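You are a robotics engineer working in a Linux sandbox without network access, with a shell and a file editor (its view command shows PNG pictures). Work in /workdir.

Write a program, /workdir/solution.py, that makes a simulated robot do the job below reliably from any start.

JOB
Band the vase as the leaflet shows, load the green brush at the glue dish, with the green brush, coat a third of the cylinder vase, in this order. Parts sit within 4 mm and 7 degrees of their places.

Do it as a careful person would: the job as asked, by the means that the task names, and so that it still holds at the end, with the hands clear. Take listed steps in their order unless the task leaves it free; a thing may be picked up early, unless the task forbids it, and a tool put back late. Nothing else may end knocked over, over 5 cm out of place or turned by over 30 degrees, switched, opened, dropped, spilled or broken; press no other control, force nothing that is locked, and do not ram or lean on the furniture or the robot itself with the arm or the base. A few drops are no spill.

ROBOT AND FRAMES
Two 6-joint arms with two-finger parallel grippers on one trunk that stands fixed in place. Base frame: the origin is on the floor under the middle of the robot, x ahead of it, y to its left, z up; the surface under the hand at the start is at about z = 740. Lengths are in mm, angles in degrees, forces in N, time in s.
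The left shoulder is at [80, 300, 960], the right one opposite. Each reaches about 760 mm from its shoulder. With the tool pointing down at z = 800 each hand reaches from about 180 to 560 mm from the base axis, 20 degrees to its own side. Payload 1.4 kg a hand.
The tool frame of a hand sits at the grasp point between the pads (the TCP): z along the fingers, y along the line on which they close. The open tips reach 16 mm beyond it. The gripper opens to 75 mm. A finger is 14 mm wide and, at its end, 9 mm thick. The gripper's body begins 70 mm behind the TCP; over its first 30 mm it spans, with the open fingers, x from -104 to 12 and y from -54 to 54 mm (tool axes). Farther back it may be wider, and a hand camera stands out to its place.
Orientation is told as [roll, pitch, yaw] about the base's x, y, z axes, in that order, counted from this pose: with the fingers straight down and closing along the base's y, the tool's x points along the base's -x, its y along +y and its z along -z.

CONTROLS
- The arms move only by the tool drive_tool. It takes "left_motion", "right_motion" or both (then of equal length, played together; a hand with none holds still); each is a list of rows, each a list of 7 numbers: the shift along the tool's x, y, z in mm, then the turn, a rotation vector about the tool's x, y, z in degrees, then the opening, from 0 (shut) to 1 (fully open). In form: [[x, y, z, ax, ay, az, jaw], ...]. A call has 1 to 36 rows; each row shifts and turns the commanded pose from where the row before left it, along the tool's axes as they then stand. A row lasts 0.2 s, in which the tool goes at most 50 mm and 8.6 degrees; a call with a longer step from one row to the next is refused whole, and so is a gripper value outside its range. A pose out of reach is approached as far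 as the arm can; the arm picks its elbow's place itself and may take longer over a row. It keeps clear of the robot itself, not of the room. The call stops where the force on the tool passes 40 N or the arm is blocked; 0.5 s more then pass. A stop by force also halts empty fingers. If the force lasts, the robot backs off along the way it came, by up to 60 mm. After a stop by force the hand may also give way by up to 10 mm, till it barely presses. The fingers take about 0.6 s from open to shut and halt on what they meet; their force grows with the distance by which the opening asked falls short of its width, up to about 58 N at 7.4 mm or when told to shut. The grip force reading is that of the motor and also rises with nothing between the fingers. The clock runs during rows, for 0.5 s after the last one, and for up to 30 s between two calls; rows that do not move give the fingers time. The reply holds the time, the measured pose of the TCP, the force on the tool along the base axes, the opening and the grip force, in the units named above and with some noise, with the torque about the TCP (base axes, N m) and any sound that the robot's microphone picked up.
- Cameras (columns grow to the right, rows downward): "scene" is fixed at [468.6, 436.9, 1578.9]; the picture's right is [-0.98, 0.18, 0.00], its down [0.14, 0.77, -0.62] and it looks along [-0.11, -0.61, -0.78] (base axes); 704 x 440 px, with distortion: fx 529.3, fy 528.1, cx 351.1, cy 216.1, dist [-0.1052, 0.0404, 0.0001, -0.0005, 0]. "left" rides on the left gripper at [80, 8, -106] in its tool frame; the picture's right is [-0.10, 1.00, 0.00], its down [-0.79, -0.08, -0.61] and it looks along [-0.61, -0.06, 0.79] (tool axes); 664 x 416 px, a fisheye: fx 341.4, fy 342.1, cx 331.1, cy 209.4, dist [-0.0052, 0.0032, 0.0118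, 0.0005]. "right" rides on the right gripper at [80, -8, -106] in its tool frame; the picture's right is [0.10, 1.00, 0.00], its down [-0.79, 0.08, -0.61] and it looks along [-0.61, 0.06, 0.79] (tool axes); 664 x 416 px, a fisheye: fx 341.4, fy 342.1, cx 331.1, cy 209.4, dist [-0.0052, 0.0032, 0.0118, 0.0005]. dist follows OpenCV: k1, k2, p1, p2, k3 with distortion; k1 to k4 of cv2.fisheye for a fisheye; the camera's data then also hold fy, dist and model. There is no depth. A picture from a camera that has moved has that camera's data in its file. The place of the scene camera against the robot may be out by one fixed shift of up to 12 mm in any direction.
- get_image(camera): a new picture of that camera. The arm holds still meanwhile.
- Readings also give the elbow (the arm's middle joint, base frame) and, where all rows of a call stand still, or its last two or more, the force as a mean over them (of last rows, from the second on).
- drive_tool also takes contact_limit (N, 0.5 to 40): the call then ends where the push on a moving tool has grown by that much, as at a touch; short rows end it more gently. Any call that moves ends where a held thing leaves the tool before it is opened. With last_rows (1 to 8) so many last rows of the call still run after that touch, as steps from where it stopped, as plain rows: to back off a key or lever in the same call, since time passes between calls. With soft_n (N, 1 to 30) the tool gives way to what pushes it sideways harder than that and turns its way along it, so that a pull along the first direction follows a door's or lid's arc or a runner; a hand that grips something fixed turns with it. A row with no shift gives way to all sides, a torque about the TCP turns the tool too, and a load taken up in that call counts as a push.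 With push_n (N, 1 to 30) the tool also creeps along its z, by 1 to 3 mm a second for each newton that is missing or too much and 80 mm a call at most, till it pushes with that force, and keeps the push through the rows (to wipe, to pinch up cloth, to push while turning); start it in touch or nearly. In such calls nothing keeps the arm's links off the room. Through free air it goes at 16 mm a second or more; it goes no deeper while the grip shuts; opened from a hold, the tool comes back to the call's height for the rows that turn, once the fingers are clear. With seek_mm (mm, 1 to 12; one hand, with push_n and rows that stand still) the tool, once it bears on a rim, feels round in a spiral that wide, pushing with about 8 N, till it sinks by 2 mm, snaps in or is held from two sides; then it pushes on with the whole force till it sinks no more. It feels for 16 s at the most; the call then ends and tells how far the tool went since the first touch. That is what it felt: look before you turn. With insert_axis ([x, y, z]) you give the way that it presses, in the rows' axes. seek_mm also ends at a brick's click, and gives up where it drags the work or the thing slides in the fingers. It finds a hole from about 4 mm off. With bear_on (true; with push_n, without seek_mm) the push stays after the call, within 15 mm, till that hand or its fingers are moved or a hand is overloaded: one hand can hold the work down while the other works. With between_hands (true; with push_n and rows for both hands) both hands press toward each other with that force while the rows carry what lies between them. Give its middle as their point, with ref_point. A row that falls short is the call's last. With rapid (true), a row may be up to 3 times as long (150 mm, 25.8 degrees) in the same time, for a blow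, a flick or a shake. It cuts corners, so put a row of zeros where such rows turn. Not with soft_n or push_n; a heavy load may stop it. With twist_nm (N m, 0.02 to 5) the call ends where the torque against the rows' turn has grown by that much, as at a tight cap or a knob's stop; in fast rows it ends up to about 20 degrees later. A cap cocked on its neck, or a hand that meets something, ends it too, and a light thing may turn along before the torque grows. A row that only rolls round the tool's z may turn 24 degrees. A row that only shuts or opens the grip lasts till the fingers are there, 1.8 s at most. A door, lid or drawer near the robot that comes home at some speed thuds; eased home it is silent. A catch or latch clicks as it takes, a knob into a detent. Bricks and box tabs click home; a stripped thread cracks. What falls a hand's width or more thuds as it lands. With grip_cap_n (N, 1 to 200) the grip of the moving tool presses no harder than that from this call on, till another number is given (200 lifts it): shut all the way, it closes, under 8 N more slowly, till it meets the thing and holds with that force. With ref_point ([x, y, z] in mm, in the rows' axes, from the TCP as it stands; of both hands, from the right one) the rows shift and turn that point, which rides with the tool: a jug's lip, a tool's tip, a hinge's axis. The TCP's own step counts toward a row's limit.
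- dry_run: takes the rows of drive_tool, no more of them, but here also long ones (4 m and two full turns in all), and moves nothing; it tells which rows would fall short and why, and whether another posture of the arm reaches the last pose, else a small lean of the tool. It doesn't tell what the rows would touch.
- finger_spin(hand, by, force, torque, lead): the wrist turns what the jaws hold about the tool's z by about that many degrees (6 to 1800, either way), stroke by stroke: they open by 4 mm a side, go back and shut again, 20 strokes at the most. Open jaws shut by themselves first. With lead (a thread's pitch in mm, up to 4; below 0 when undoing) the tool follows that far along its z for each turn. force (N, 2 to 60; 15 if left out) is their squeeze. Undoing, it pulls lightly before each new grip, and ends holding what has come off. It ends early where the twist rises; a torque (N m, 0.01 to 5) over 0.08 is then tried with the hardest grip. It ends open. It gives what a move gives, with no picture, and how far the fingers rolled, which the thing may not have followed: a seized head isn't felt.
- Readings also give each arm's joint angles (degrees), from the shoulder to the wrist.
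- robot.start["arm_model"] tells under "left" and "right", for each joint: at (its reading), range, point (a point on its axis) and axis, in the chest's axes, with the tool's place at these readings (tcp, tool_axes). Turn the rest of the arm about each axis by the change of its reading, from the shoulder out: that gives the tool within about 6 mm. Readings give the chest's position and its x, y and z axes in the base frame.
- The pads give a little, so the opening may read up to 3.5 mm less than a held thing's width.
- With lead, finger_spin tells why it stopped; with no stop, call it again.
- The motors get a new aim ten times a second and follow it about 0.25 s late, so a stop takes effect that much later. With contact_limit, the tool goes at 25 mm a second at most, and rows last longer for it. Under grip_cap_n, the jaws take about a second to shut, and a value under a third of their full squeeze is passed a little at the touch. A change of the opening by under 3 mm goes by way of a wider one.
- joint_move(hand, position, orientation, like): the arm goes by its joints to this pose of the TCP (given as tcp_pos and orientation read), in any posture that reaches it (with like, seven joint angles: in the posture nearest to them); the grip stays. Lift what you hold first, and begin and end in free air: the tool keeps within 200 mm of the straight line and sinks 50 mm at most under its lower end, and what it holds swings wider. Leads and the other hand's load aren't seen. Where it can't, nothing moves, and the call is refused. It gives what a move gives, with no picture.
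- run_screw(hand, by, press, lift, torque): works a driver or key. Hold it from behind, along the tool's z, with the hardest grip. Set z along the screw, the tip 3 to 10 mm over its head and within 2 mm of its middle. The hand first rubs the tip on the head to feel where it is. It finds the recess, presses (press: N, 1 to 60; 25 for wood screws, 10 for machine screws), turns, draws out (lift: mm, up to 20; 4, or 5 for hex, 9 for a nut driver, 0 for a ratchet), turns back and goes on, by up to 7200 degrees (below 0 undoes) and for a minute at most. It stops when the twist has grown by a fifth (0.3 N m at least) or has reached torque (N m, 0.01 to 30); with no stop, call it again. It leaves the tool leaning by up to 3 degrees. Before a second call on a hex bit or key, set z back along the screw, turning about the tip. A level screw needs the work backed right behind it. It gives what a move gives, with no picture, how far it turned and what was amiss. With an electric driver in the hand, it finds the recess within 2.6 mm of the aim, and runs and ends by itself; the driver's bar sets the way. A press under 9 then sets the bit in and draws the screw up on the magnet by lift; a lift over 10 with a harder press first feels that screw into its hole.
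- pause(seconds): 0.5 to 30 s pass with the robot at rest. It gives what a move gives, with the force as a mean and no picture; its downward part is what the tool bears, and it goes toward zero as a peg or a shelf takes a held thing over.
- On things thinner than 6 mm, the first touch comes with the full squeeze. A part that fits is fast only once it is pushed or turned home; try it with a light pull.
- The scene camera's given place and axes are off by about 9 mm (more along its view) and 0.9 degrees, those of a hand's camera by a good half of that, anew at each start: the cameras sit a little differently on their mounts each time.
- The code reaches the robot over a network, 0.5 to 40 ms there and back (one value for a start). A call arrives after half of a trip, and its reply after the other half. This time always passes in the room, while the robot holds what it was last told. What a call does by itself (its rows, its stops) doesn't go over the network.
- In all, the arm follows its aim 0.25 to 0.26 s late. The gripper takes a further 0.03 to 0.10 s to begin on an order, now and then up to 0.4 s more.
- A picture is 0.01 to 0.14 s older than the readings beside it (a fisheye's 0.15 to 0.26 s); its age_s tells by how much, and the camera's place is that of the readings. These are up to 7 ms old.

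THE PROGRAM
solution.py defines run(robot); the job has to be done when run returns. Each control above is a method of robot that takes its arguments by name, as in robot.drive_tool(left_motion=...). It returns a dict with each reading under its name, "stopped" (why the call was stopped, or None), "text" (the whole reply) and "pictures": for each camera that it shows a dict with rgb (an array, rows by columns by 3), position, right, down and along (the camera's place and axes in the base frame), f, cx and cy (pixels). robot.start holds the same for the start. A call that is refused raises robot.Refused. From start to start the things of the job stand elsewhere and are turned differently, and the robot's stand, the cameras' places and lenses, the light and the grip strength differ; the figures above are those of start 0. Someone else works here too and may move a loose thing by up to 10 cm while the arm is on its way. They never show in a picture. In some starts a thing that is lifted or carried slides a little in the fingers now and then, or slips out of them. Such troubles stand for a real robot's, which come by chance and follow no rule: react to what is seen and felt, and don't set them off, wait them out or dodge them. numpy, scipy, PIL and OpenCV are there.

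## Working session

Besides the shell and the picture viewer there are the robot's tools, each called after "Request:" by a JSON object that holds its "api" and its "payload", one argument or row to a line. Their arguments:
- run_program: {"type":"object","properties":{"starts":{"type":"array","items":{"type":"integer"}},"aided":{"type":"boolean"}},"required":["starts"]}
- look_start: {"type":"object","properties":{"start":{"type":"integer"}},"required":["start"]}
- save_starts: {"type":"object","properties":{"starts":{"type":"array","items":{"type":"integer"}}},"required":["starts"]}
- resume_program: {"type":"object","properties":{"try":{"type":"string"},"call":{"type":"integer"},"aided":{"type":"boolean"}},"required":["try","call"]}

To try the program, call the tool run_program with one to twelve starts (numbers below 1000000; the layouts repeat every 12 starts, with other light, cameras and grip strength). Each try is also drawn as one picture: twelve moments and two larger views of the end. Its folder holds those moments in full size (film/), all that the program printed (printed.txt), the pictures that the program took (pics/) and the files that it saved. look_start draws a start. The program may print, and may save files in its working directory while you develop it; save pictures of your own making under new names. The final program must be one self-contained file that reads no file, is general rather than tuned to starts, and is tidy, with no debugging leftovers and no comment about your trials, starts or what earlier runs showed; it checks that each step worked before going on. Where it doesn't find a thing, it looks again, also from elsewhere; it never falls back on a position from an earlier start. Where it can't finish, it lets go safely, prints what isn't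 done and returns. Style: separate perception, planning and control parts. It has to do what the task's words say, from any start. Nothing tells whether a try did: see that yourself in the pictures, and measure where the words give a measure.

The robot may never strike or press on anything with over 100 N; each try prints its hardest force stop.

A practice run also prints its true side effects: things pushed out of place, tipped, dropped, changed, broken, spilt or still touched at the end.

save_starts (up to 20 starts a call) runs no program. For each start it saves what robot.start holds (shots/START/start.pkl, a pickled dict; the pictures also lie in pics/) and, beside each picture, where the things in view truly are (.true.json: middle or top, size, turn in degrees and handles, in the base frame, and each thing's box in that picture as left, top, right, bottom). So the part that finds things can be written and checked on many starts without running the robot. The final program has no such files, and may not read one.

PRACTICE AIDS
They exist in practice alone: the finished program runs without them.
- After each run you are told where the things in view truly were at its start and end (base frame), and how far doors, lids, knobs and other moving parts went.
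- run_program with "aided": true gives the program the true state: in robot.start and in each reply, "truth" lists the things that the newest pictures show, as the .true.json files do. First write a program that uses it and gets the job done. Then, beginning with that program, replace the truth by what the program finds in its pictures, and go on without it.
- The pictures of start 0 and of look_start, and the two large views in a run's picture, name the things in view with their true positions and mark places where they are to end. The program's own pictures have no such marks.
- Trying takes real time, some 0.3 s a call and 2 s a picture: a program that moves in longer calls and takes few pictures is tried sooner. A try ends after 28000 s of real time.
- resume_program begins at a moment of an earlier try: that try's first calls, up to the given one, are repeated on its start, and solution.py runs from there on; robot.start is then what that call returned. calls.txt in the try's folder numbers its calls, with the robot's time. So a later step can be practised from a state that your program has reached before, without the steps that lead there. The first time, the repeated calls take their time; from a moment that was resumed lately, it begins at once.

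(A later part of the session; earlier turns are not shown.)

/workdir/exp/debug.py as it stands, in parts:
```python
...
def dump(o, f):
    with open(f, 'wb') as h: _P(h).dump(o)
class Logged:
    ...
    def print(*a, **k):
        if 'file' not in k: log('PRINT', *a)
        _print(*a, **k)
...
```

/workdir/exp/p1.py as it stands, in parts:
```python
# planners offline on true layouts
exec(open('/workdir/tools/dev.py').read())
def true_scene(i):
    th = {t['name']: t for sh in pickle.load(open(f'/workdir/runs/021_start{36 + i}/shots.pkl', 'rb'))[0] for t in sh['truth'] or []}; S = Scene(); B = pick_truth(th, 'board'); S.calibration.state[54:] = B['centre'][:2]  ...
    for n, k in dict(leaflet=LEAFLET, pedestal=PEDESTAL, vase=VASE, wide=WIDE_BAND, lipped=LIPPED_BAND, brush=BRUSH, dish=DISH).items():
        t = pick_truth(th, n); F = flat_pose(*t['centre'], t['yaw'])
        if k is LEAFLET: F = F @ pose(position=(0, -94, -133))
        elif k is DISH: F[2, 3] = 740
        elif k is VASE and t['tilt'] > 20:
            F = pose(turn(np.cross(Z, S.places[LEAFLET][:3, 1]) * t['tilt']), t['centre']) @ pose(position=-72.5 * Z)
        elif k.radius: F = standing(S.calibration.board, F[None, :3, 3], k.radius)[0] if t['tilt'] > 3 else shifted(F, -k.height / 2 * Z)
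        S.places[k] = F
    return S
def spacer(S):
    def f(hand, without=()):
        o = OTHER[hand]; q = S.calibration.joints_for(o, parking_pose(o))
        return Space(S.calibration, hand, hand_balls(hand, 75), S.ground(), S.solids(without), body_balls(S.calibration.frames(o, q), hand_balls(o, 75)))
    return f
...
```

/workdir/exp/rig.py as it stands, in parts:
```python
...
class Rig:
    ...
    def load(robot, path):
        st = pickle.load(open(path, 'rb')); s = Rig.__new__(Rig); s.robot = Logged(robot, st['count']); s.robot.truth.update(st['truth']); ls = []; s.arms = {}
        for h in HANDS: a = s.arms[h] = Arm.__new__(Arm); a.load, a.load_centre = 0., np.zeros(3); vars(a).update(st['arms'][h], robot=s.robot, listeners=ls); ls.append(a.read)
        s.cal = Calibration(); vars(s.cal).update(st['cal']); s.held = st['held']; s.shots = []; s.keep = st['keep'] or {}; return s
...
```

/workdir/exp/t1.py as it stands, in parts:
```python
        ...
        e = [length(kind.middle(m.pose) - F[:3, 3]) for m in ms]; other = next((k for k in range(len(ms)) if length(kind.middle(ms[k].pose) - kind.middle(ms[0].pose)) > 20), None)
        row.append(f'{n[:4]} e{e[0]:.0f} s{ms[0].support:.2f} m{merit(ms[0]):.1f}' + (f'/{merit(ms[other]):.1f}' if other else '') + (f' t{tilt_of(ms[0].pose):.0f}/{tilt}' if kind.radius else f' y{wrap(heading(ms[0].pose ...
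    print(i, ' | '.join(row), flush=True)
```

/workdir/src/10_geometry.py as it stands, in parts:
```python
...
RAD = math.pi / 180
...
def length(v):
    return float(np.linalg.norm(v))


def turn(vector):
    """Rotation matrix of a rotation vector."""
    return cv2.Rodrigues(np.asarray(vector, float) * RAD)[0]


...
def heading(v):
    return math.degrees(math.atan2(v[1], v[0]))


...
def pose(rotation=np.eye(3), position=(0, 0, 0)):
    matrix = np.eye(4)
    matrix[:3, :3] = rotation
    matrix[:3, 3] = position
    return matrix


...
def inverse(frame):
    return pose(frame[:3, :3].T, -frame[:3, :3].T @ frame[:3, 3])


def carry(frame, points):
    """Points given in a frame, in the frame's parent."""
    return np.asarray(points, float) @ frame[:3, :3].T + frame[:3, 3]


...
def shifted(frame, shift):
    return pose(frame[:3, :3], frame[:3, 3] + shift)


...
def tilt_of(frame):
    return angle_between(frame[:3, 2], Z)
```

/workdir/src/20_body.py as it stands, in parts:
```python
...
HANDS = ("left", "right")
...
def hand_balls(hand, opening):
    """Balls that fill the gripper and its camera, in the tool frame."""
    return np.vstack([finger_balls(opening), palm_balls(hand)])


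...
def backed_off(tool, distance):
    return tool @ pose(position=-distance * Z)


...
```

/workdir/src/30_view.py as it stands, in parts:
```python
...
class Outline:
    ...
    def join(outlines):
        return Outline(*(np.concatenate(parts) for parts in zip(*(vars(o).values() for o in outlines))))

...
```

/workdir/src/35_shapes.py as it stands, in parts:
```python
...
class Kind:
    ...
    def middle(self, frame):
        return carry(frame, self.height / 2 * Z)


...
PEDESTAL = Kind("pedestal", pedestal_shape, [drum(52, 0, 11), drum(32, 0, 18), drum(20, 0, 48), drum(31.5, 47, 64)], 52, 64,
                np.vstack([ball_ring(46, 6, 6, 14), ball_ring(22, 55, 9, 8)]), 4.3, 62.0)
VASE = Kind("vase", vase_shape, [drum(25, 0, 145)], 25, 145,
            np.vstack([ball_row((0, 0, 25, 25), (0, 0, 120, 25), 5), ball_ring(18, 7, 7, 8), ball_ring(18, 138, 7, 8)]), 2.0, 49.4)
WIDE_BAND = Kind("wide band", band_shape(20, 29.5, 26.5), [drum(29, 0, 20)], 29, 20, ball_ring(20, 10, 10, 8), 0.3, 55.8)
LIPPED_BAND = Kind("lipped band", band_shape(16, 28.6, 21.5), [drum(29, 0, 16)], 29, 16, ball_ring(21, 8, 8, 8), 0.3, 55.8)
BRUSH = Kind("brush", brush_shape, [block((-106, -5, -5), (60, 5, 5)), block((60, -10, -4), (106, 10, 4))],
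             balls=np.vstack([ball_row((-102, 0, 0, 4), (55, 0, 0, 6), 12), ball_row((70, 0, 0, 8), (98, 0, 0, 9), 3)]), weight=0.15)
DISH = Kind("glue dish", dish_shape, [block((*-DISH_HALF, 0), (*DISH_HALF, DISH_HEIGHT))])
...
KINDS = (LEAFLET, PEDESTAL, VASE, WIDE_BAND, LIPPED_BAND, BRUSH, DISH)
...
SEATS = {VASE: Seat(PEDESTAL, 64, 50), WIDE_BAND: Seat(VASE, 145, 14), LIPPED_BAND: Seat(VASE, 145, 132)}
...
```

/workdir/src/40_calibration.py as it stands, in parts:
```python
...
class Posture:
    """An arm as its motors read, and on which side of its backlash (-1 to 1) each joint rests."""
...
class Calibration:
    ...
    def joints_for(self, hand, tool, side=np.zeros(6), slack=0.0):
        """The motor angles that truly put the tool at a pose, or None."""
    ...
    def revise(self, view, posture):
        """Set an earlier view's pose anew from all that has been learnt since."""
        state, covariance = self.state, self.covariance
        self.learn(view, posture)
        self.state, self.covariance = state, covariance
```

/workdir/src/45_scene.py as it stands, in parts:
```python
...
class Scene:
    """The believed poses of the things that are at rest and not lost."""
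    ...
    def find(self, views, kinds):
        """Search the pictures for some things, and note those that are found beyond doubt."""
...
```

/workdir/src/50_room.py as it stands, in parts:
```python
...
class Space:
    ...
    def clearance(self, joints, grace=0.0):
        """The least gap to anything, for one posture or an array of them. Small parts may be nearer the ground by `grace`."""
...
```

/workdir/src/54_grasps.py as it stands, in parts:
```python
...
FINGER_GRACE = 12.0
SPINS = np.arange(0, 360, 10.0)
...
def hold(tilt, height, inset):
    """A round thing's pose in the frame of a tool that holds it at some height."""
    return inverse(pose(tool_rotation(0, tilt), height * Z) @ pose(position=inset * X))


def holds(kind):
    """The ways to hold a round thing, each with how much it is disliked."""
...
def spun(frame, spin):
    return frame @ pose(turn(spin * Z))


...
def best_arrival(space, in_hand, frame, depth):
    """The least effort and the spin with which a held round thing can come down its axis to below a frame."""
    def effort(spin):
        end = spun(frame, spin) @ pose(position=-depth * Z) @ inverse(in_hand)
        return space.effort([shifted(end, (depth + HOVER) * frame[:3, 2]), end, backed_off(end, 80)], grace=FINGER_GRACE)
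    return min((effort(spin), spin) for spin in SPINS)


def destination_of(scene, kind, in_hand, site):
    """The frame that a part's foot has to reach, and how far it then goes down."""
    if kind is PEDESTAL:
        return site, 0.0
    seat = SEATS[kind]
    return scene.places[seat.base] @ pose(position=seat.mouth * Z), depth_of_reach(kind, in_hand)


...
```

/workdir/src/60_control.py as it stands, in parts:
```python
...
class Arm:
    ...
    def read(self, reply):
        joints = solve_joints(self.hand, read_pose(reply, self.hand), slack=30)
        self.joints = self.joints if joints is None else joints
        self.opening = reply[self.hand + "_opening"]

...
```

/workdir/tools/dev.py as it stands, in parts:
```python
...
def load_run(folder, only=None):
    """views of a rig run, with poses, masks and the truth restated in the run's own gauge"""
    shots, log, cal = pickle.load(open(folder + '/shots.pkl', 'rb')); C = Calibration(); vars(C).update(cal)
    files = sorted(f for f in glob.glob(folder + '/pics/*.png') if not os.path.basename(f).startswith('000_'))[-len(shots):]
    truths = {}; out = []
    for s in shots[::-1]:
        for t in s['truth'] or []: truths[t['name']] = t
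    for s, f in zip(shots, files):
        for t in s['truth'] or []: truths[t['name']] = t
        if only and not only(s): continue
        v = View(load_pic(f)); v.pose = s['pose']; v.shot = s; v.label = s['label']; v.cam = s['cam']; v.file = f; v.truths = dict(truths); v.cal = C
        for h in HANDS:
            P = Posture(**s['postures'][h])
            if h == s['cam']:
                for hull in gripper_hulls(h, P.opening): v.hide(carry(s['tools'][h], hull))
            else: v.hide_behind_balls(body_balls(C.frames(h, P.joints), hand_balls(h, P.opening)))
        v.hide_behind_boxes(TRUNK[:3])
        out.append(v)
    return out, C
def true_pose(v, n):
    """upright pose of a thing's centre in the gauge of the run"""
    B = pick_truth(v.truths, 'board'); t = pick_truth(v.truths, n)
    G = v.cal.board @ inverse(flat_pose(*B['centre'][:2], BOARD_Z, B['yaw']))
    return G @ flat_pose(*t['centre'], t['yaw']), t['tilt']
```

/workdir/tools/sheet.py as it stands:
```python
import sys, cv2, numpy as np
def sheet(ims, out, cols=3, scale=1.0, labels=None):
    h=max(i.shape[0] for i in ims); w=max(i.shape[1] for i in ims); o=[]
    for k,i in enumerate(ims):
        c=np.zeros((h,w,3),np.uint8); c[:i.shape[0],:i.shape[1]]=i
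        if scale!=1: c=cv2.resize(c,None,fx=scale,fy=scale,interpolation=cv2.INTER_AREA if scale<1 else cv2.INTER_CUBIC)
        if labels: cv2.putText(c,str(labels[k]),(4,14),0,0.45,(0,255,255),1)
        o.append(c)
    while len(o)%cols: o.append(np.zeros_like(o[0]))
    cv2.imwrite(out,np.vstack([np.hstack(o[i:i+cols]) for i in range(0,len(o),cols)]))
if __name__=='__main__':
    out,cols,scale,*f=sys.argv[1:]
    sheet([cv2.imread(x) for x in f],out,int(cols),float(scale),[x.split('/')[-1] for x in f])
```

```bash
cd /workdir && cat > exp/p2.py <<'EOF'
__name__ = 'x'; exec(open('/workdir/exp/p1.py').read())
def why(i, kind, pre=()):
    S = true_scene(i); f = spacer(S); place = S.places[kind]
    for k in pre: S.places[k] = S.places[SEATS[k].base] @ pose(position=SEATS[k].rest * Z)
    top = max(carry(place, kind.balls[:, :3])[:, 2] + kind.balls[:, 3])
    for hand in HANDS:
        sp = f(hand, [kind])
        for in_hand, dis in holds(kind):
            rows = []
            for spin in SPINS:
                tool = spun(place, spin) @ inverse(in_hand); so = float(np.clip((top + 35 - tool[2, 3]) / max(-tool[2, 2], 0.01), 60, 130))
                qs = [sp.joints_for(t) for t in (tool, backed_off(tool, so), shifted(tool, 35 * Z))]
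                if qs[0] is not None: rows.append((spin, [None if q is None else round(float(sp.clearance(q, FINGER_GRACE))) for q in qs], qs[0].round()))
            rows.sort(key=lambda r: -min(-99 if c is None else c for c in r[1]))
            if rows: print(i, kind.name, hand, round(180 - tilt_of(in_hand)), in_hand[:3, 3], rows[:2], best_arrival(f(hand, [kind, VASE]), in_hand, *destination_of(S, kind, in_hand, None)))
why(0, WIDE_BAND, [VASE]); why(4, WIDE_BAND, [VASE]); why(4, LIPPED_BAND, [VASE, WIDE_BAND]); why(11, VASE); why(1, VASE)
EOF
python exp/p2.py
```

```text
0 wide band left 35 [ 6.9   0.   15.56] [(np.float64(280.0), [-25, -30, -29], array([-79.,  76.,  35.,  42.,  82.,   7.])), (np.float64(270.0), [-26, -32, -30], array([-78.,  77.,  32.,  45.,  88.,  16.]))] (inf, np.float64(0.0))
0 wide band left 35 [ 8.62  0.   18.02] [(np.float64(280.0), [-26, -31, -31], array([-79.,  76.,  35.,  43.,  82.,   6.])), (np.float64(270.0), [-29, -31, -32], array([-78.,  77.,  31.,  46.,  88.,  16.]))] (inf, np.float64(0.0))
0 wide band left 45 [ 9.44  0.   13.44] [(np.float64(240.0), [-27, -26, -25], array([-73.,  76.,  35.,  46., 111.,  44.])), (np.float64(250.0), [-29, -19, -27], array([-74.,  69.,  50.,  32., 105.,  34.]))] (inf, np.float64(0.0))
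0 wide band left 45 [11.56  0.   15.56] [(np.float64(240.0), [-27, -27, -22], array([-73.,  76.,  34.,  46., 111.,  44.])), (np.float64(250.0), [-30, -19, -27], array([-74.,  69.,  49.,  33., 105.,  34.]))] (inf, np.float64(0.0))
0 wide band right 5 [-2.34  0.   18.93] [(np.float64(320.0), [-27, -26, -18], array([-11.,  -3., 168.,   4.,  81.,  30.])), (np.float64(310.0), [-30, -27, -21], array([-13.,  -3., 169.,   4.,  81.,  39.]))] (np.float64(0.38423125688706206), np.float64(320.0))
0 wide band right 5 [-2.08  0.   21.92] [(np.float64(320.0), [-29, -29, -17], array([-11.,  -4., 168.,   5.,  80.,  30.])), (np.float64(280.0), [-20, -32, -26], array([-16.,  -5., 170.,   7.,  82.,  65.]))] (np.float64(0.8131564500069655), np.float64(320.0))
0 wide band right 15 [ 1.69  0.   21.25] [(np.float64(100.0), [-27, None, -31], array([  -8.,   -8.,  170.,   16.,   64., -108.]))] (np.float64(0.057213244612177305), np.float64(320.0))
0 wide band right 25 [ 4.03  0.   17.22] [(np.float64(80.0), [-22, None, -27], array([ -21.,   -1.,  170.,   12.,   52., -103.])), (np.float64(90.0), [-30, None, -30], array([ -20.,    2.,  167.,   17.,   54., -114.]))] (np.float64(0.07518791147445847), np.float64(320.0))
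0 wide band right 25 [ 5.3   0.   19.94] [(np.float64(80.0), [-22, None, -28], array([ -21.,   -2.,  169.,   14.,   52., -103.])), (np.float64(90.0), [-30, None, -27], array([ -20.,    0.,  167.,   19.,   54., -114.]))] (np.float64(0.07518791114736252), np.float64(320.0))
0 wide band right 35 [ 6.9   0.   15.56] [(np.float64(70.0), [-28, None, -31], array([ -34.,    9.,  168.,   13.,   42., -109.]))] (np.float64(0.09476185112492838), np.float64(320.0))
0 wide band right 35 [ 8.62  0.   18.02] [(np.float64(70.0), [-28, None, -31], array([ -34.,    8.,  168.,   15.,   42., -110.])), (np.float64(280.0), [-26, None, -31], array([ 25.,  -7., 170.,  15., 118., 108.]))] (np.float64(0.09476185217770736), np.float64(320.0))
4 wide band left 25 [ 4.03  0.   17.22] [(np.float64(10.0), [-10, -19, -19], array([-74.,  69.,  48.,  40.,  97.,  14.])), (np.float64(0.0), [-17, -14, -24], array([-74.,  70.,  44.,  43., 101.,  24.]))] (inf, np.float64(0.0))
4 wide band left 25 [ 5.3   0.   19.94] [(np.float64(10.0), [-10, -19, -19], array([-74.,  68.,  47.,  40.,  97.,  14.])), (np.float64(0.0), [-17, -14, -21], array([-74.,  70.,  44.,  43., 101.,  24.]))] (inf, np.float64(0.0))
4 wide band left 35 [ 6.9   0.   15.56] [(np.float64(0.0), [-13, -13, -19], array([-72.,  60.,  67.,  20., 106.,  23.])), (np.float64(350.0), [-16, -5, -19], array([-71.,  63.,  62.,  26., 111.,  33.]))] (inf, np.float64(0.0))
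4 wide band left 35 [ 8.62  0.   18.02] [(np.float64(350.0), [-16, -5, -17], array([-71.,  62.,  62.,  27., 111.,  33.])), (np.float64(0.0), [-14, -13, -19], array([-72.,  60.,  67.,  21., 106.,  23.]))] (inf, np.float64(0.0))
4 wide band left 45 [ 9.44  0.   13.44] [(np.float64(330.0), [-9, 18, -9], array([-67.,  66.,  58.,  31., 129.,  54.])), (np.float64(320.0), [-3, 20, -14], array([-67.,  75.,  39.,  50., 133.,  67.]))] (inf, np.float64(0.0))
4 wide band left 45 [11.56  0.   15.56] [(np.float64(330.0), [-9, 19, -9], array([-67.,  66.,  58.,  32., 129.,  54.])), (np.float64(340.0), [-14, 8, -14], array([-68.,  61.,  69.,  18., 124.,  42.]))] (inf, np.float64(0.0))
4 wide band right 5 [-2.34  0.   18.93] [(np.float64(160.0), [-17, -17, -15], array([ 22.,   3., 159.,  14.,  87., -38.])), (np.float64(10.0), [-10, -19, -19], array([  7.,  -1., 163.,  19.,  95.,  97.]))] (np.float64(0.8059963635432704), np.float64(220.0))
4 wide band right 5 [-2.08  0.   21.92] [(np.float64(160.0), [-17, -17, -15], array([ 22.,   2., 158.,  16.,  87., -38.])), (np.float64(30.0), [-16, -18, -18], array([  7.,  -0., 161.,  18.,  95.,  77.]))] (np.float64(1.2387823626256178), np.float64(220.0))
4 wide band right 15 [ 0.92  0.   18.35] [(np.float64(10.0), [-10, -19, -19], array([ 18.,   1., 160.,  24., 104., 109.])), (np.float64(190.0), [-10, -19, -19], array([ 15.,  -2., 163.,  15.,  75., -74.]))] (np.float64(0.15558531298026124), np.float64(220.0))
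4 wide band right 15 [ 1.69  0.   21.25] [(np.float64(10.0), [-10, -19, -19], array([ 18.,   0., 160.,  25., 104., 109.])), (np.float64(190.0), [-10, -19, -19], array([ 15.,  -3., 163.,  16.,  75., -74.]))] (np.float64(0.15558531266655248), np.float64(220.0))
4 wide band right 25 [ 4.03  0.   17.22] [(np.float64(190.0), [-10, -19, -19], array([  4.,  -1., 164.,  16.,  65., -86.])), (np.float64(200.0), [-17, -14, -24], array([  4.,   1., 161.,  21.,  65., -97.]))] (np.float64(0.20407698568789207), np.float64(220.0))
4 wide band right 25 [ 5.3   0.   19.94] [(np.float64(190.0), [-10, -19, -19], array([  4.,  -2., 163.,  17.,  65., -86.])), (np.float64(200.0), [-17, -14, -21], array([  4.,   0., 161.,  22.,  65., -97.]))] (np.float64(0.2040769848026021), np.float64(220.0))
4 wide band right 35 [ 6.9   0.   15.56] [(np.float64(190.0), [-11, -19, -19], array([ -7.,   4., 162.,  19.,  55., -99.])), (np.float64(180.0), [-11, -28, -21], array([ -7.,  -0., 167.,  12.,  55., -87.]))] (np.float64(0.25660603438543417), np.float64(220.0))
4 wide band right 35 [ 8.62  0.   18.02] [(np.float64(190.0), [-14, -19, -19], array([ -7.,   3., 162.,  20.,  55., -99.])), (np.float64(180.0), [-14, -27, -22], array([ -7.,  -1., 166.,  13.,  55., -87.]))] (np.float64(0.256606037244464), np.float64(220.0))
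4 wide band right 45 [ 9.44  0.   13.44] [(np.float64(50.0), [-34, None, -25], array([ 51.,  10., 162.,  19., 134., 106.])), (np.float64(60.0), [-37, None, -36], array([ 52.,   5., 168.,   9., 135.,  93.]))] (np.float64(0.3119603448098286), np.float64(220.0))
4 wide band right 45 [11.56  0.   15.56] [(np.float64(50.0), [-34, None, -25], array([ 51.,   9., 162.,  20., 134., 106.])), (np.float64(60.0), [-36, None, -36], array([ 52.,   4., 168.,  10., 135.,  93.]))] (np.float64(0.31196035263326116), np.float64(220.0))
4 lipped band right 5 [-2.34  0.   18.93] [(np.float64(250.0), [8, 8, 11], array([-25.,  10., 153.,  14.,  86., -53.])), (np.float64(260.0), [13, 2, 6], array([-25.,  10., 154.,  14.,  86., -63.]))] (inf, np.float64(0.0))
4 lipped band right 5 [-2.08  0.   21.92] [(np.float64(250.0), [8, 8, 13], array([-25.,   9., 153.,  15.,  86., -53.])), (np.float64(260.0), [12, 2, 6], array([-25.,   9., 154.,  15.,  86., -63.]))] (inf, np.float64(0.0))
4 lipped band right 15 [ 0.92  0.   18.35] [(np.float64(240.0), [-3, -10, 0], array([-33.,   6., 159.,   6.,  78., -50.])), (np.float64(130.0), [3, -11, -11], array([-31.,   6., 158.,   9., 103.,  61.]))] (np.float64(0.15558531566168837), np.float64(220.0))
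4 lipped band right 15 [ 1.69  0.   21.25] [(np.float64(240.0), [-3, -10, 3], array([-33.,   5., 159.,   7.,  78., -50.])), (np.float64(130.0), [2, -11, -11], array([-31.,   5., 158.,  10., 103.,  61.]))] (np.float64(0.15558531519488944), np.float64(220.0))
4 lipped band right 25 [ 4.03  0.   17.22] [(np.float64(130.0), [-1, -11, -11], array([-22.,   5., 161.,   5., 114.,  68.])), (np.float64(120.0), [-4, -11, -12], array([-21.,   7., 159.,  10., 115.,  80.]))] (np.float64(0.20407700804418716), np.float64(220.0))
4 lipped band right 25 [ 5.3   0.   19.94] [(np.float64(130.0), [-1, -10, -11], array([-22.,   4., 161.,   6., 114.,  68.])), (np.float64(120.0), [-4, -9, -12], array([-21.,   6., 159.,  12., 115.,  80.]))] (np.float64(0.20407700763383113), np.float64(220.0))
4 lipped band right 35 [ 6.9   0.   15.56] [(np.float64(130.0), [-2, -10, -10], array([-12.,   7., 163.,   3., 125.,  78.])), (np.float64(120.0), [-5, -6, -13], array([-12.,  10., 159.,  12., 125.,  90.]))] (np.float64(0.25660612696137125), np.float64(220.0))
4 lipped band right 35 [ 8.62  0.   18.02] [(np.float64(130.0), [-5, -9, -10], array([-12.,   6., 163.,   4., 125.,  78.])), (np.float64(120.0), [-6, -6, -13], array([-12.,   9., 158.,  13., 125.,  90.]))] (np.float64(0.25660612801150284), np.float64(220.0))
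4 lipped band right 45 [ 9.44  0.   13.44] [(np.float64(130.0), [-4, -9, -11], array([ -3.,  13., 162.,   4., 135.,  89.])), (np.float64(140.0), [-4, -18, -12], array([ -3.,   9., 169.,  -9., 134.,  74.]))] (np.float64(0.3119605951671542), np.float64(220.0))
4 lipped band right 45 [11.56  0.   15.56] [(np.float64(130.0), [-7, -9, -11], array([ -3.,  11., 162.,   6., 135.,  89.])), (np.float64(140.0), [-7, -19, -12], array([ -3.,   8., 169.,  -8., 134.,  74.]))] (np.float64(0.31196060057453956), np.float64(220.0))
11 vase left 95 [63.75  0.   -5.75] [(np.float64(310.0), [14, 64, 31], array([-24.,  77.,  38.,   9., 112.,  11.])), (np.float64(320.0), [14, 57, 28], array([-27.,  72.,  49.,   2., 100.,  10.]))] (inf, np.float64(0.0))
11 vase right 65 [57.82  0.   27.89] [(np.float64(0.0), [-9, 66, 8], array([21., 72., 41., 23., 89., 37.])), (np.float64(10.0), [-18, 41, -1], array([19., 68., 52., 11., 80., 31.]))] (np.float64(0.06513929344514637), np.float64(260.0))
11 vase right 75 [61.75  0.   17.08] [(np.float64(350.0), [-1, 92, 16], array([ 25.,  69.,  48.,  18., 105.,  43.])), (np.float64(0.0), [-5, 78, 12], array([23., 64., 61.,  3., 96., 37.]))] (np.float64(0.06710210761304496), np.float64(260.0))
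11 vase right 85 [63.75  0.    5.75] [(np.float64(0.0), [-6, 68, 7], array([ 25.,  62.,  73., -14., 104.,  37.])), (np.float64(10.0), [-8, 58, 9], array([ 22.,  61.,  79., -26.,  93.,  34.]))] (np.float64(6.558422053631988), np.float64(290.0))
11 vase right 95 [63.75  0.   -5.75] [(np.float64(0.0), [-8, 39, -3], array([ 27.,  62.,  79., -30., 111.,  36.])), (np.float64(340.0), [-7, 36, -9], array([ 31.,  69.,  55.,   4., 131.,  44.]))] (inf, np.float64(0.0))
1 vase left 95 [63.75  0.   -5.75] [(np.float64(310.0), [24, 76, 41], array([-31.,  69.,  50.,  10., 106.,   8.])), (np.float64(320.0), [24, 61, 41], array([-34.,  67.,  56.,   5.,  94.,   7.]))] (inf, np.float64(0.0))
1 vase right 45 [58.21  0.   60.21] [(np.float64(20.0), [-40, -29, None], array([11., 77., 28., 47., 54., 16.])), (np.float64(30.0), [-38, -39, None], array([10., 77., 29., 45., 47.,  8.]))] (np.float64(0.01102449948331139), np.float64(170.0))
1 vase right 55 [60.33  0.   43.65] [(np.float64(350.0), [-15, 44, 2], array([17., 66., 45., 41., 82., 40.])), (np.float64(0.0), [-22, 30, -6], array([15., 62., 56., 30., 75., 34.]))] (np.float64(0.012520261356697477), np.float64(170.0))
1 vase right 65 [57.82  0.   27.89] [(np.float64(340.0), [11, 91, 28], array([21., 62., 54., 35., 98., 49.])), (np.float64(350.0), [1, 82, 18], array([19., 57., 67., 20., 90., 43.]))] (np.float64(4.035618021118864), np.float64(140.0))
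1 vase right 75 [61.75  0.   17.08] [(np.float64(330.0), [19, 84, 36], array([ 25.,  64.,  50.,  40., 113.,  57.])), (np.float64(340.0), [14, 76, 31], array([ 24.,  56.,  68.,  21., 107.,  50.]))] (np.float64(5.532107279128836), np.float64(210.0))
1 vase right 85 [63.75  0.    5.75] [(np.float64(330.0), [18, 67, 35], array([ 28.,  60.,  62.,  27., 123.,  57.])), (np.float64(340.0), [3, 58, 28], array([ 26.,  53.,  78.,   7., 116.,  50.]))] (np.float64(18.410795896846402), np.float64(210.0))
1 vase right 95 [63.75  0.   -5.75] [(np.float64(320.0), [24, 61, 41], array([ 32.,  70.,  44.,  43., 138.,  64.])), (np.float64(330.0), [18, 49, 32], array([ 31.,  58.,  70.,  15., 133.,  55.]))] (inf, np.float64(0.0))
1 vase right 80 [-67.     0.    11.46] [(np.float64(140.0), [11, 89, 28], array([  35.,   75.,   40.,   52.,  125., -107.]))] (inf, np.float64(0.0))
1 vase right 95 [-67.75   0.    -5.75] [(np.float64(140.0), [10, 62, 15], array([  37.,   76.,   47.,   40.,  140., -108.]))] (inf, np.float64(0.0))
```

```bash
cd /workdir && cat > exp/p0.py <<'EOF'
exec(open('/workdir/tools/dev.py').read())
for i in map(int, sys.argv[1].split(',')):
    vs, C = load_run(f'/workdir/runs/021_start{36 + i}', lambda s: s['label'] == 'survey'); S = Scene(); S.calibration = C; t = time.time()
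    for v in vs: C.revise(v, None if v.cam == 'scene' else Posture(**v.shot['postures'][v.cam]))
    S.find(vs, KINDS); row = []
    for n, k in dict(pedestal=PEDESTAL, vase=VASE, wide=WIDE_BAND, lipped=LIPPED_BAND, brush=BRUSH, dish=DISH).items():
        F, tilt = true_pose(vs[-1], n)
        if k is DISH: F[2, 3] = 740
        row.append(f'{n[:4]} ' + (f'e{length(k.middle(S.places[k]) - F[:3, 3]):.1f} t{tilt_of(S.places[k]):.0f}/{tilt}' if k in S.places else 'MISSING'))
    print(i, ' | '.join(row), f'{time.time() - t:.0f}s', flush=True)
    pickle.dump((C.state[54:], {k.name: p for k, p in S.places.items()}), open(f'/workdir/exp/scene{i}.pkl', 'wb'))
EOF
(OMP_NUM_THREADS=1 python exp/p0.py 0,1,2,3,4,5 > /tmp/a.txt 2>&1 &) ; OMP_NUM_THREADS=1 python exp/p0.py 6,7,8,9,10,11; sleep 20; cat /tmp/a.txt; python - <<'EOF'
import pickle
s=pickle.load(open('/workdir/shots/0/start.pkl','rb')); print([j['range'] for j in s['arm_model']['right']['joints']] if 'joints' in s['arm_model']['right'] else s['arm_model']['right'])
EOF
```

```text
6 pede e0.7 t1/0 | vase e3.6 t0/0 | wide e1.7 t0/0 | lipp e1.3 t1/0 | brus e2.8 t1/1 | dish e2.6 t0/0 35s
7 pede e0.6 t0/0 | vase e2.5 t1/0 | wide e1.3 t0/0 | lipp e1.6 t6/10 | brus e2.9 t2/0 | dish e1.9 t0/0 33s
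8 pede e1.0 t6/7 | vase e2.1 t1/0 | wide e0.8 t0/0 | lipp e1.6 t2/0 | brus e2.1 t18/6 | dish e1.5 t1/0 35s
9 pede e1.3 t0/0 | vase e2.4 t0/0 | wide e2.2 t0/0 | lipp e1.6 t1/0 | brus e3.1 t1/1 | dish e4.0 t1/0 42s
10 pede e1.7 t6/8 | vase e2.8 t1/0 | wide e1.2 t0/0 | lipp e1.3 t1/0 | brus e3.4 t2/0 | dish e2.8 t0/0 45s
11 pede e1.0 t0/0 | vase e1.8 t37/37 | wide e2.2 t0/0 | lipp e1.4 t11/13 | brus e2.3 t0/0 | dish e2.5 t0/0 60s
0 pede e0.9 t1/0 | vase e2.6 t1/0 | wide e2.6 t14/15 | lipp e0.7 t1/0 | brus e2.9 t1/1 | dish e1.9 t0/0 36s
1 pede e0.6 t0/0 | vase e2.1 t43/43 | wide e1.5 t0/0 | lipp e1.2 t13/11 | brus e2.6 t1/1 | dish e2.2 t1/0 51s
2 pede e2.0 t1/0 | vase e3.5 t0/0 | wide e1.2 t0/0 | lipp e1.5 t1/0 | brus e4.3 t3/1 | dish e3.9 t0/0 40s
3 pede e1.7 t1/0 | vase e3.0 t1/0 | wide e1.4 t0/0 | lipp e1.5 t13/13 | brus e2.5 t4/0 | dish e1.4 t0/0 37s
4 pede e1.7 t0/0 | vase e2.8 t1/0 | wide e1.1 t0/0 | lipp e1.7 t1/0 | brus e2.8 t48/48 | dish e2.8 t0/0 40s
5 pede e1.0 t1/0 | vase e3.0 t0/0 | wide e1.1 t0/0 | lipp e2.1 t16/16 | brus e3.1 t4/0 | dish e2.9 t0/0 33s
{'at': [-0.16, 26.82, 0.0, 93.56, 59.6, 89.29, -0.48], 'range': [[-148.0, 173.0], [-88.0, 118.0], [0.0, 0.0], [2.0, 175.0], [-88.0, 88.0], [2.0, 178.0], [-118.0, 118.0]], 'point': [[60.0, -300.0, -40.9], [80.0, -300.0, 0.0], [80.0, -300.0, 0.0], [199.1, -300.4, 235.6], [440.8, -301.0, 163.5], [480.3, -301.2, 89.5], [440.8, -300.6, 54.2]], 'axis': [[0.0, 0.0, 1.0], [0.0028, 1.0, 0.0], [0.0, 0.0, 0.0], [0.0028, 1.0, 0.0], [0.0028, 1.0, 0.0], [-1.0, 0.0028, -0.0003], [0.0003, 0.0123, -0.9999]], 'slides': [False, False, False, False, False, False, False], 'tcp': [396.9, -299.3, -76.9], 'tool_axes': [[-1.0, -0.0055, -0.0004], [-0.0055, 0.9999, 0.0123], [0.0003, 0.0123, -0.9999]]}
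```

```bash
cd /workdir && python - <<'EOF'
p='exp/p1.py'; s=open(p).read()
i=s.index('def true_scene'); j=s.index('def spacer')
s=s[:i]+'''def true_scene(i):
    b, places = pickle.load(open(f'/workdir/exp/scene{i}.pkl', 'rb')); S = Scene(); S.calibration.state[54:] = b
    S.places = {k: places[k.name] for k in KINDS}; return S
'''+s[j:]
open(p,'w').write(s)
EOF
cat > exp/p2.py <<'EOF'
__name__ = 'x'; exec(open('/workdir/exp/p1.py').read())
def why(i, kind, pre, hs, opening, hands=HANDS):
    S = true_scene(i); f = spacer(S); place = S.places[kind]
    for k in pre: S.places[k] = S.places[SEATS[k].base] @ pose(position=SEATS[k].rest * Z)
    top = max(carry(place, kind.balls[:, :3])[:, 2] + kind.balls[:, 3]); rows = []
    for hand in hands:
        sp = replace(f(hand, [kind]), on_tool=hand_balls(hand, opening))
        for name, in_hand in hs:
            best = None
            for spin in SPINS:
                tool = spun(place, spin) @ inverse(in_hand); so = float(np.clip((top + 35 - tool[2, 3]) / max(-tool[2, 2], 0.01), 60, 130))
                qs = [sp.joints_for(t) for t in (tool, backed_off(tool, so), shifted(tool, 35 * Z))]
                if all(q is not None for q in qs):
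                    c = [round(float(sp.clearance(q, FINGER_GRACE))) for q in qs]
                    if best is None or min(c) > best[0]: best = min(c), hand, name, c, qs[0].round()
            if best: rows.append(best)
    print(i, kind.name)
    for r in sorted(rows, key=lambda r: -r[0])[:6]: print('   ', r)
lean = [((t, h, l), pose(turn(l * X)) @ hold(t, h, 4)) for t in (-15, -5, 5, 15, 25, 35, 45) for h in (19, 22, 25) for l in (-12, -8, 0, 8, 12)]
pinch = [((t, s, l), pose(turn(l * X)) @ pose(position=s * 27.7 * Y) @ hold(t, 20, 4)) for t in (-10, 5, 20, 35) for s in (-1, 1) for l in (-20, -10, 0, 10, 20)]
for hs, o in ((lean, 75), (pinch, 28)):
    why(0, WIDE_BAND, [VASE], hs, o, ['right']); why(4, WIDE_BAND, [VASE], hs, o, ['right']); why(4, LIPPED_BAND, [VASE, WIDE_BAND], hs, o, ['right'])
vs = [((t, h), hold(t, h, 2)) for t in (45, 55, 65, 75, 85, 95) for h in (70, 90, 110, 125) if (145 - h) * math.cos(t * RAD) + 25 * math.sin(t * RAD) < 62]
why(1, VASE, [], vs, 75); why(11, VASE, [], vs, 75)
EOF
python exp/p2.py
```

```text
0 wide band
    (1, 'right', (-15, 19, 12), [10, 13, 1], array([ 11.,  15., 147.,  29.,  82., -49.]))
    (1, 'right', (-15, 22, 12), [8, 13, 1], array([ 11.,  14., 147.,  30.,  82., -49.]))
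    (1, 'right', (-15, 25, -12), [1, 13, 2], array([-18.,  22., 144.,  32.,  76.,  37.]))
    (0, 'right', (-15, 25, 12), [6, 13, 0], array([ 11.,  13., 147.,  31.,  82., -49.]))
    (-1, 'right', (-15, 22, -12), [-1, 13, 2], array([-17.,  22., 145.,  31.,  76.,  37.]))
    (-2, 'right', (-15, 19, -12), [-2, 14, 2], array([-17.,  23., 145.,  30.,  76.,  37.]))
4 wide band
    (10, 'right', (-15, 19, 12), [10, 19, 11], array([ 19.,  25., 138.,  37.,  87., -30.]))
    (10, 'right', (-15, 22, 12), [10, 19, 11], array([ 19.,  24., 138.,  38.,  87., -30.]))
    (10, 'right', (-15, 25, 12), [10, 20, 11], array([ 19.,  23., 137.,  38.,  87., -30.]))
    (5, 'right', (-15, 19, -12), [8, 23, 5], array([ -4.,  22., 143.,  34.,  85.,  54.]))
    (5, 'right', (-15, 19, 8), [5, 24, 8], array([ 22.,  23., 139.,  35.,  90., -27.]))
    (5, 'right', (-15, 22, -12), [9, 23, 5], array([ -4.,  21., 143.,  35.,  85.,  54.]))
4 lipped band
    (19, 'right', (-15, 22, 0), [19, 29, 19], array([-14.,  21., 144.,  25., 102., -53.]))
    (19, 'right', (-15, 25, 0), [21, 29, 19], array([-14.,  20., 144.,  26., 102., -53.]))
    (19, 'right', (-5, 25, 0), [19, 23, 19], array([-21.,  15., 147.,  22.,  94., -51.]))
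    (18, 'right', (-5, 22, 0), [18, 23, 19], array([-21.,  16., 147.,  21.,  94., -51.]))
    (17, 'right', (-15, 25, -8), [17, 31, 17], array([-40.,  29., 130.,  39.,  90.,  28.]))
    (17, 'right', (-15, 25, 8), [17, 51, 30], array([-23.,  28., 133.,  37.,  94., -41.]))
0 wide band
    (23, 'right', (-10, -1, -10), [23, 36, 28], array([-15.,  19., 145.,  28.,  74.,  51.]))
    (22, 'right', (-10, -1, -20), [22, 48, 43], array([ -7.,  24., 137.,  37.,  82.,  49.]))
    (21, 'right', (5, -1, -10), [21, 29, 22], array([ -9.,  10., 152.,  23.,  85.,  71.]))
    (19, 'right', (5, -1, -20), [19, 41, 34], array([ -3.,  16., 144.,  32.,  90.,  67.]))
    (18, 'right', (-10, 1, 10), [18, 31, 23], array([ 16.,   8., 151.,  24.,  86., -73.]))
    (18, 'right', (-10, 1, 20), [18, 36, 22], array([ 18.,  14., 145.,  33.,  87., -81.]))
4 wide band
    (18, 'right', (-10, -1, 0), [18, 22, 19], array([ -8.,  10., 154.,  19.,  80.,  72.]))
    (18, 'right', (-10, 1, 0), [18, 31, 24], array([ 22.,  17., 145.,  27.,  96., -37.]))
    (16, 'right', (-10, 1, 10), [16, 16, 20], array([ 17.,  22., 138.,  34.,  90., -43.]))
    (16, 'right', (5, -1, 0), [16, 19, 16], array([  4.,   4., 157.,  20.,  95.,  94.]))
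    (16, 'right', (5, 1, 0), [16, 19, 16], array([ 20.,   5., 155.,  18.,  85., -70.]))
    (15, 'right', (-10, -1, -10), [15, 42, 31], array([ -8.,  16., 148.,  28.,  82.,  80.]))
4 lipped band
    (17, 'right', (-10, -1, 0), [17, 17, 18], array([-51.,  20., 144.,  21.,  81.,  69.]))
    (17, 'right', (-10, 1, 0), [17, 43, 29], array([-28.,  25., 136.,  28.,  96., -38.]))
    (16, 'right', (5, -1, 0), [16, 24, 24], array([-37.,  15., 147.,  17.,  94.,  63.]))
    (15, 'right', (-10, -1, -10), [15, 57, 43], array([-36.,  29., 129.,  37.,  90.,  43.]))
    (15, 'right', (-10, -1, 10), [15, 16, 16], array([-46.,  22., 142.,  20.,  76.,  34.]))
    (15, 'right', (-10, 1, -10), [15, 32, 22], array([-20.,  20., 144.,  17., 104., -41.]))
1 vase
    (26, 'left', (95, 70), [26, 71, 43], array([-32.,  71.,  46.,  11.,  99.,   8.]))
    (21, 'left', (95, 90), [21, 86, 38], array([-32.,  77.,  31.,  20.,  98.,   8.]))
    (20, 'right', (85, 70), [20, 76, 37], array([ 28.,  68.,  43.,  41., 125.,  58.]))
    (19, 'right', (95, 70), [19, 58, 36], array([ 30.,  65.,  55.,  27., 135.,  57.]))
    (15, 'right', (75, 70), [15, 84, 32], array([ 24.,  62.,  54.,  31., 109.,  51.]))
    (15, 'right', (85, 90), [15, 91, 32], array([ 27.,  69.,  38.,  44., 124.,  57.]))
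11 vase
    (15, 'left', (95, 70), [15, 65, 32], array([-27.,  77.,  36.,   9., 103.,   9.]))
    (0, 'right', (95, 90), [0, 46, 16], array([ 29.,  70.,  47.,  13., 130.,  43.]))
    (-1, 'right', (75, 70), [-1, 99, 16], array([ 24.,  72.,  40.,  26., 106.,  42.]))
    (-2, 'right', (95, 110), [-2, 57, 15], array([ 28.,  70.,  43.,  16., 130.,  42.]))
    (-4, 'right', (85, 90), [-4, 77, 13], array([ 25.,  65.,  54.,  10., 113.,  41.]))
    (-5, 'right', (85, 70), [-5, 70, 12], array([ 24.,  62.,  69.,  -8., 105.,  37.]))
```

```bash
cd /workdir && cat > exp/p3.py <<'EOF'
__name__ = 'x'; exec(open('/workdir/exp/p1.py').read())
for i in (11, 1):
  S = true_scene(i); f = spacer(S); kind = VASE; place = S.places[kind]; print(i, place[:3, 3], heading(place[:3, 2]), tilt_of(place))
  for hand, tilts in (('left', (80, 85, 90, 95, 100)), ('right', (65, 72, 80, 90))):
   sp = f(hand, [kind]); sp2 = f(hand, [kind])
   for t in tilts:
    for h in (60, 70, 80, 90):
        out = []
        for short in (0, 8):
            in_hand = pose(position=short * Z) @ hold(t, h, 2); best = (-99, 0)
            for spin in np.arange(0, 360, 5):
                tool = spun(place, spin) @ inverse(in_hand); qs = [sp.joints_for(x) for x in (tool, backed_off(tool, 60))]
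                if all(q is not None for q in qs): best = max(best, (round(min(float(sp.clearance(q, FINGER_GRACE)) for q in qs)), round(qs[0][2])))
            out.append(best)
        if max(out)[0] > 0: print('  ', hand, t, h, out, 'arrive', best_arrival(sp2, in_hand, *destination_of(S, kind, in_hand, None)))
EOF
python exp/p3.py
```

```text
11 [640.76 -17.95 755.46] -43.088594235694266 37.24920201040142
   left 90 60 [(14, 29), (25, 32)] arrive (inf, np.float64(0.0))
   left 90 70 [(2, 23), (16, 29)] arrive (np.float64(18.13547775859744), np.float64(280.0))
   left 90 80 [(-99, 0), (2, 22)] arrive (np.float64(8.769871622045528), np.float64(280.0))
   left 95 60 [(18, 37), (25, 43)] arrive (inf, np.float64(0.0))
   left 95 70 [(16, 29), (24, 37)] arrive (inf, np.float64(0.0))
   left 95 80 [(14, 27), (23, 29)] arrive (inf, np.float64(0.0))
   left 95 90 [(6, 27), (20, 27)] arrive (inf, np.float64(0.0))
   left 100 60 [(9, 53), (13, 57)] arrive (inf, np.float64(0.0))
   left 100 70 [(16, 44), (20, 49)] arrive (inf, np.float64(0.0))
   left 100 80 [(15, 39), (23, 45)] arrive (inf, np.float64(0.0))
   left 100 90 [(13, 32), (21, 39)] arrive (inf, np.float64(0.0))
   right 65 60 [(-6, 35), (4, 27)] arrive (np.float64(0.5561260461080046), np.float64(40.0))
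   right 72 60 [(1, 34), (7, 39)] arrive (np.float64(0.5715492473810502), np.float64(40.0))
   right 72 70 [(0, 30), (6, 36)] arrive (np.float64(0.5715231353175058), np.float64(40.0))
   right 72 80 [(-2, 23), (4, 31)] arrive (np.float64(0.5714970149929575), np.float64(40.0))
   right 72 90 [(-5, 36), (3, 25)] arrive (np.float64(0.5714708843040932), np.float64(40.0))
   right 80 60 [(-4, 65), (1, 68)] arrive (np.float64(4.404505648291283), np.float64(70.0))
   right 80 70 [(-3, 58), (1, 67)] arrive (np.float64(1.1257862813237263), np.float64(40.0))
   right 80 80 [(0, 35), (7, 40)] arrive (np.float64(1.0381042966698386), np.float64(40.0))
   right 80 90 [(-2, 31), (5, 37)] arrive (np.float64(0.8815215583545306), np.float64(40.0))
   right 90 90 [(1, 39), (0, 70)] arrive (np.float64(5.107475396506416), np.float64(80.0))
1 [589.96 -41.45 757.55] -44.5066109104134 42.85427583351051
   left 85 60 [(-99, 0), (30, 23)] arrive (np.float64(14.462365928733247), np.float64(270.0))
   left 90 60 [(28, 37), (36, 42)] arrive (inf, np.float64(0.0))
   left 90 70 [(26, 27), (34, 35)] arrive (np.float64(15.582548839869965), np.float64(270.0))
   left 90 80 [(-99, 0), (28, 29)] arrive (np.float64(7.018357753120039), np.float64(270.0))
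   left 95 60 [(28, 51), (36, 55)] arrive (inf, np.float64(0.0))
   left 95 70 [(26, 46), (34, 51)] arrive (inf, np.float64(0.0))
   left 95 80 [(23, 40), (31, 45)] arrive (inf, np.float64(0.0))
   left 95 90 [(21, 31), (29, 38)] arrive (inf, np.float64(0.0))
   left 100 60 [(21, 63), (26, 66)] arrive (inf, np.float64(0.0))
   left 100 70 [(26, 57), (33, 61)] arrive (inf, np.float64(0.0))
   left 100 80 [(23, 53), (31, 57)] arrive (inf, np.float64(0.0))
   left 100 90 [(21, 48), (29, 52)] arrive (inf, np.float64(0.0))
   right 65 60 [(17, 37), (23, 39)] arrive (np.float64(3.4095268670942045), np.float64(50.0))
   right 65 70 [(14, 32), (20, 35)] arrive (np.float64(2.833617392776076), np.float64(50.0))
   right 65 80 [(12, 26), (18, 30)] arrive (np.float64(2.688757963419472), np.float64(10.0))
   right 65 90 [(5, 38), (10, 41)] arrive (np.float64(2.4428390755019147), np.float64(30.0))
   right 72 60 [(21, 39), (27, 41)] arrive (np.float64(4.278020202137021), np.float64(60.0))
   right 72 70 [(18, 35), (25, 38)] arrive (np.float64(4.140155233943752), np.float64(0.0))
   right 72 80 [(16, 30), (22, 33)] arrive (np.float64(4.139574432156101), np.float64(0.0))
   right 72 90 [(13, 23), (20, 28)] arrive (np.float64(4.138993655705726), np.float64(0.0))
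   right 80 60 [(23, 37), (30, 39)] arrive (np.float64(11.274505832857757), np.float64(50.0))
   right 80 70 [(20, 34), (27, 36)] arrive (np.float64(7.1643796949259295), np.float64(70.0))
   right 80 80 [(18, 30), (25, 32)] arrive (np.float64(5.579341296916612), np.float64(70.0))
   right 80 90 [(16, 24), (23, 27)] arrive (np.float64(5.45023647110864), np.float64(350.0))
   right 90 60 [(25, 32), (33, 33)] arrive (inf, np.float64(0.0))
   right 90 70 [(23, 29), (30, 31)] arrive (inf, np.float64(0.0))
   right 90 80 [(20, 25), (28, 27)] arrive (np.float64(30.61997791096045), np.float64(80.0))
   right 90 90 [(15, 46), (22, 48)] arrive (np.float64(24.641478607310457), np.float64(80.0))
```

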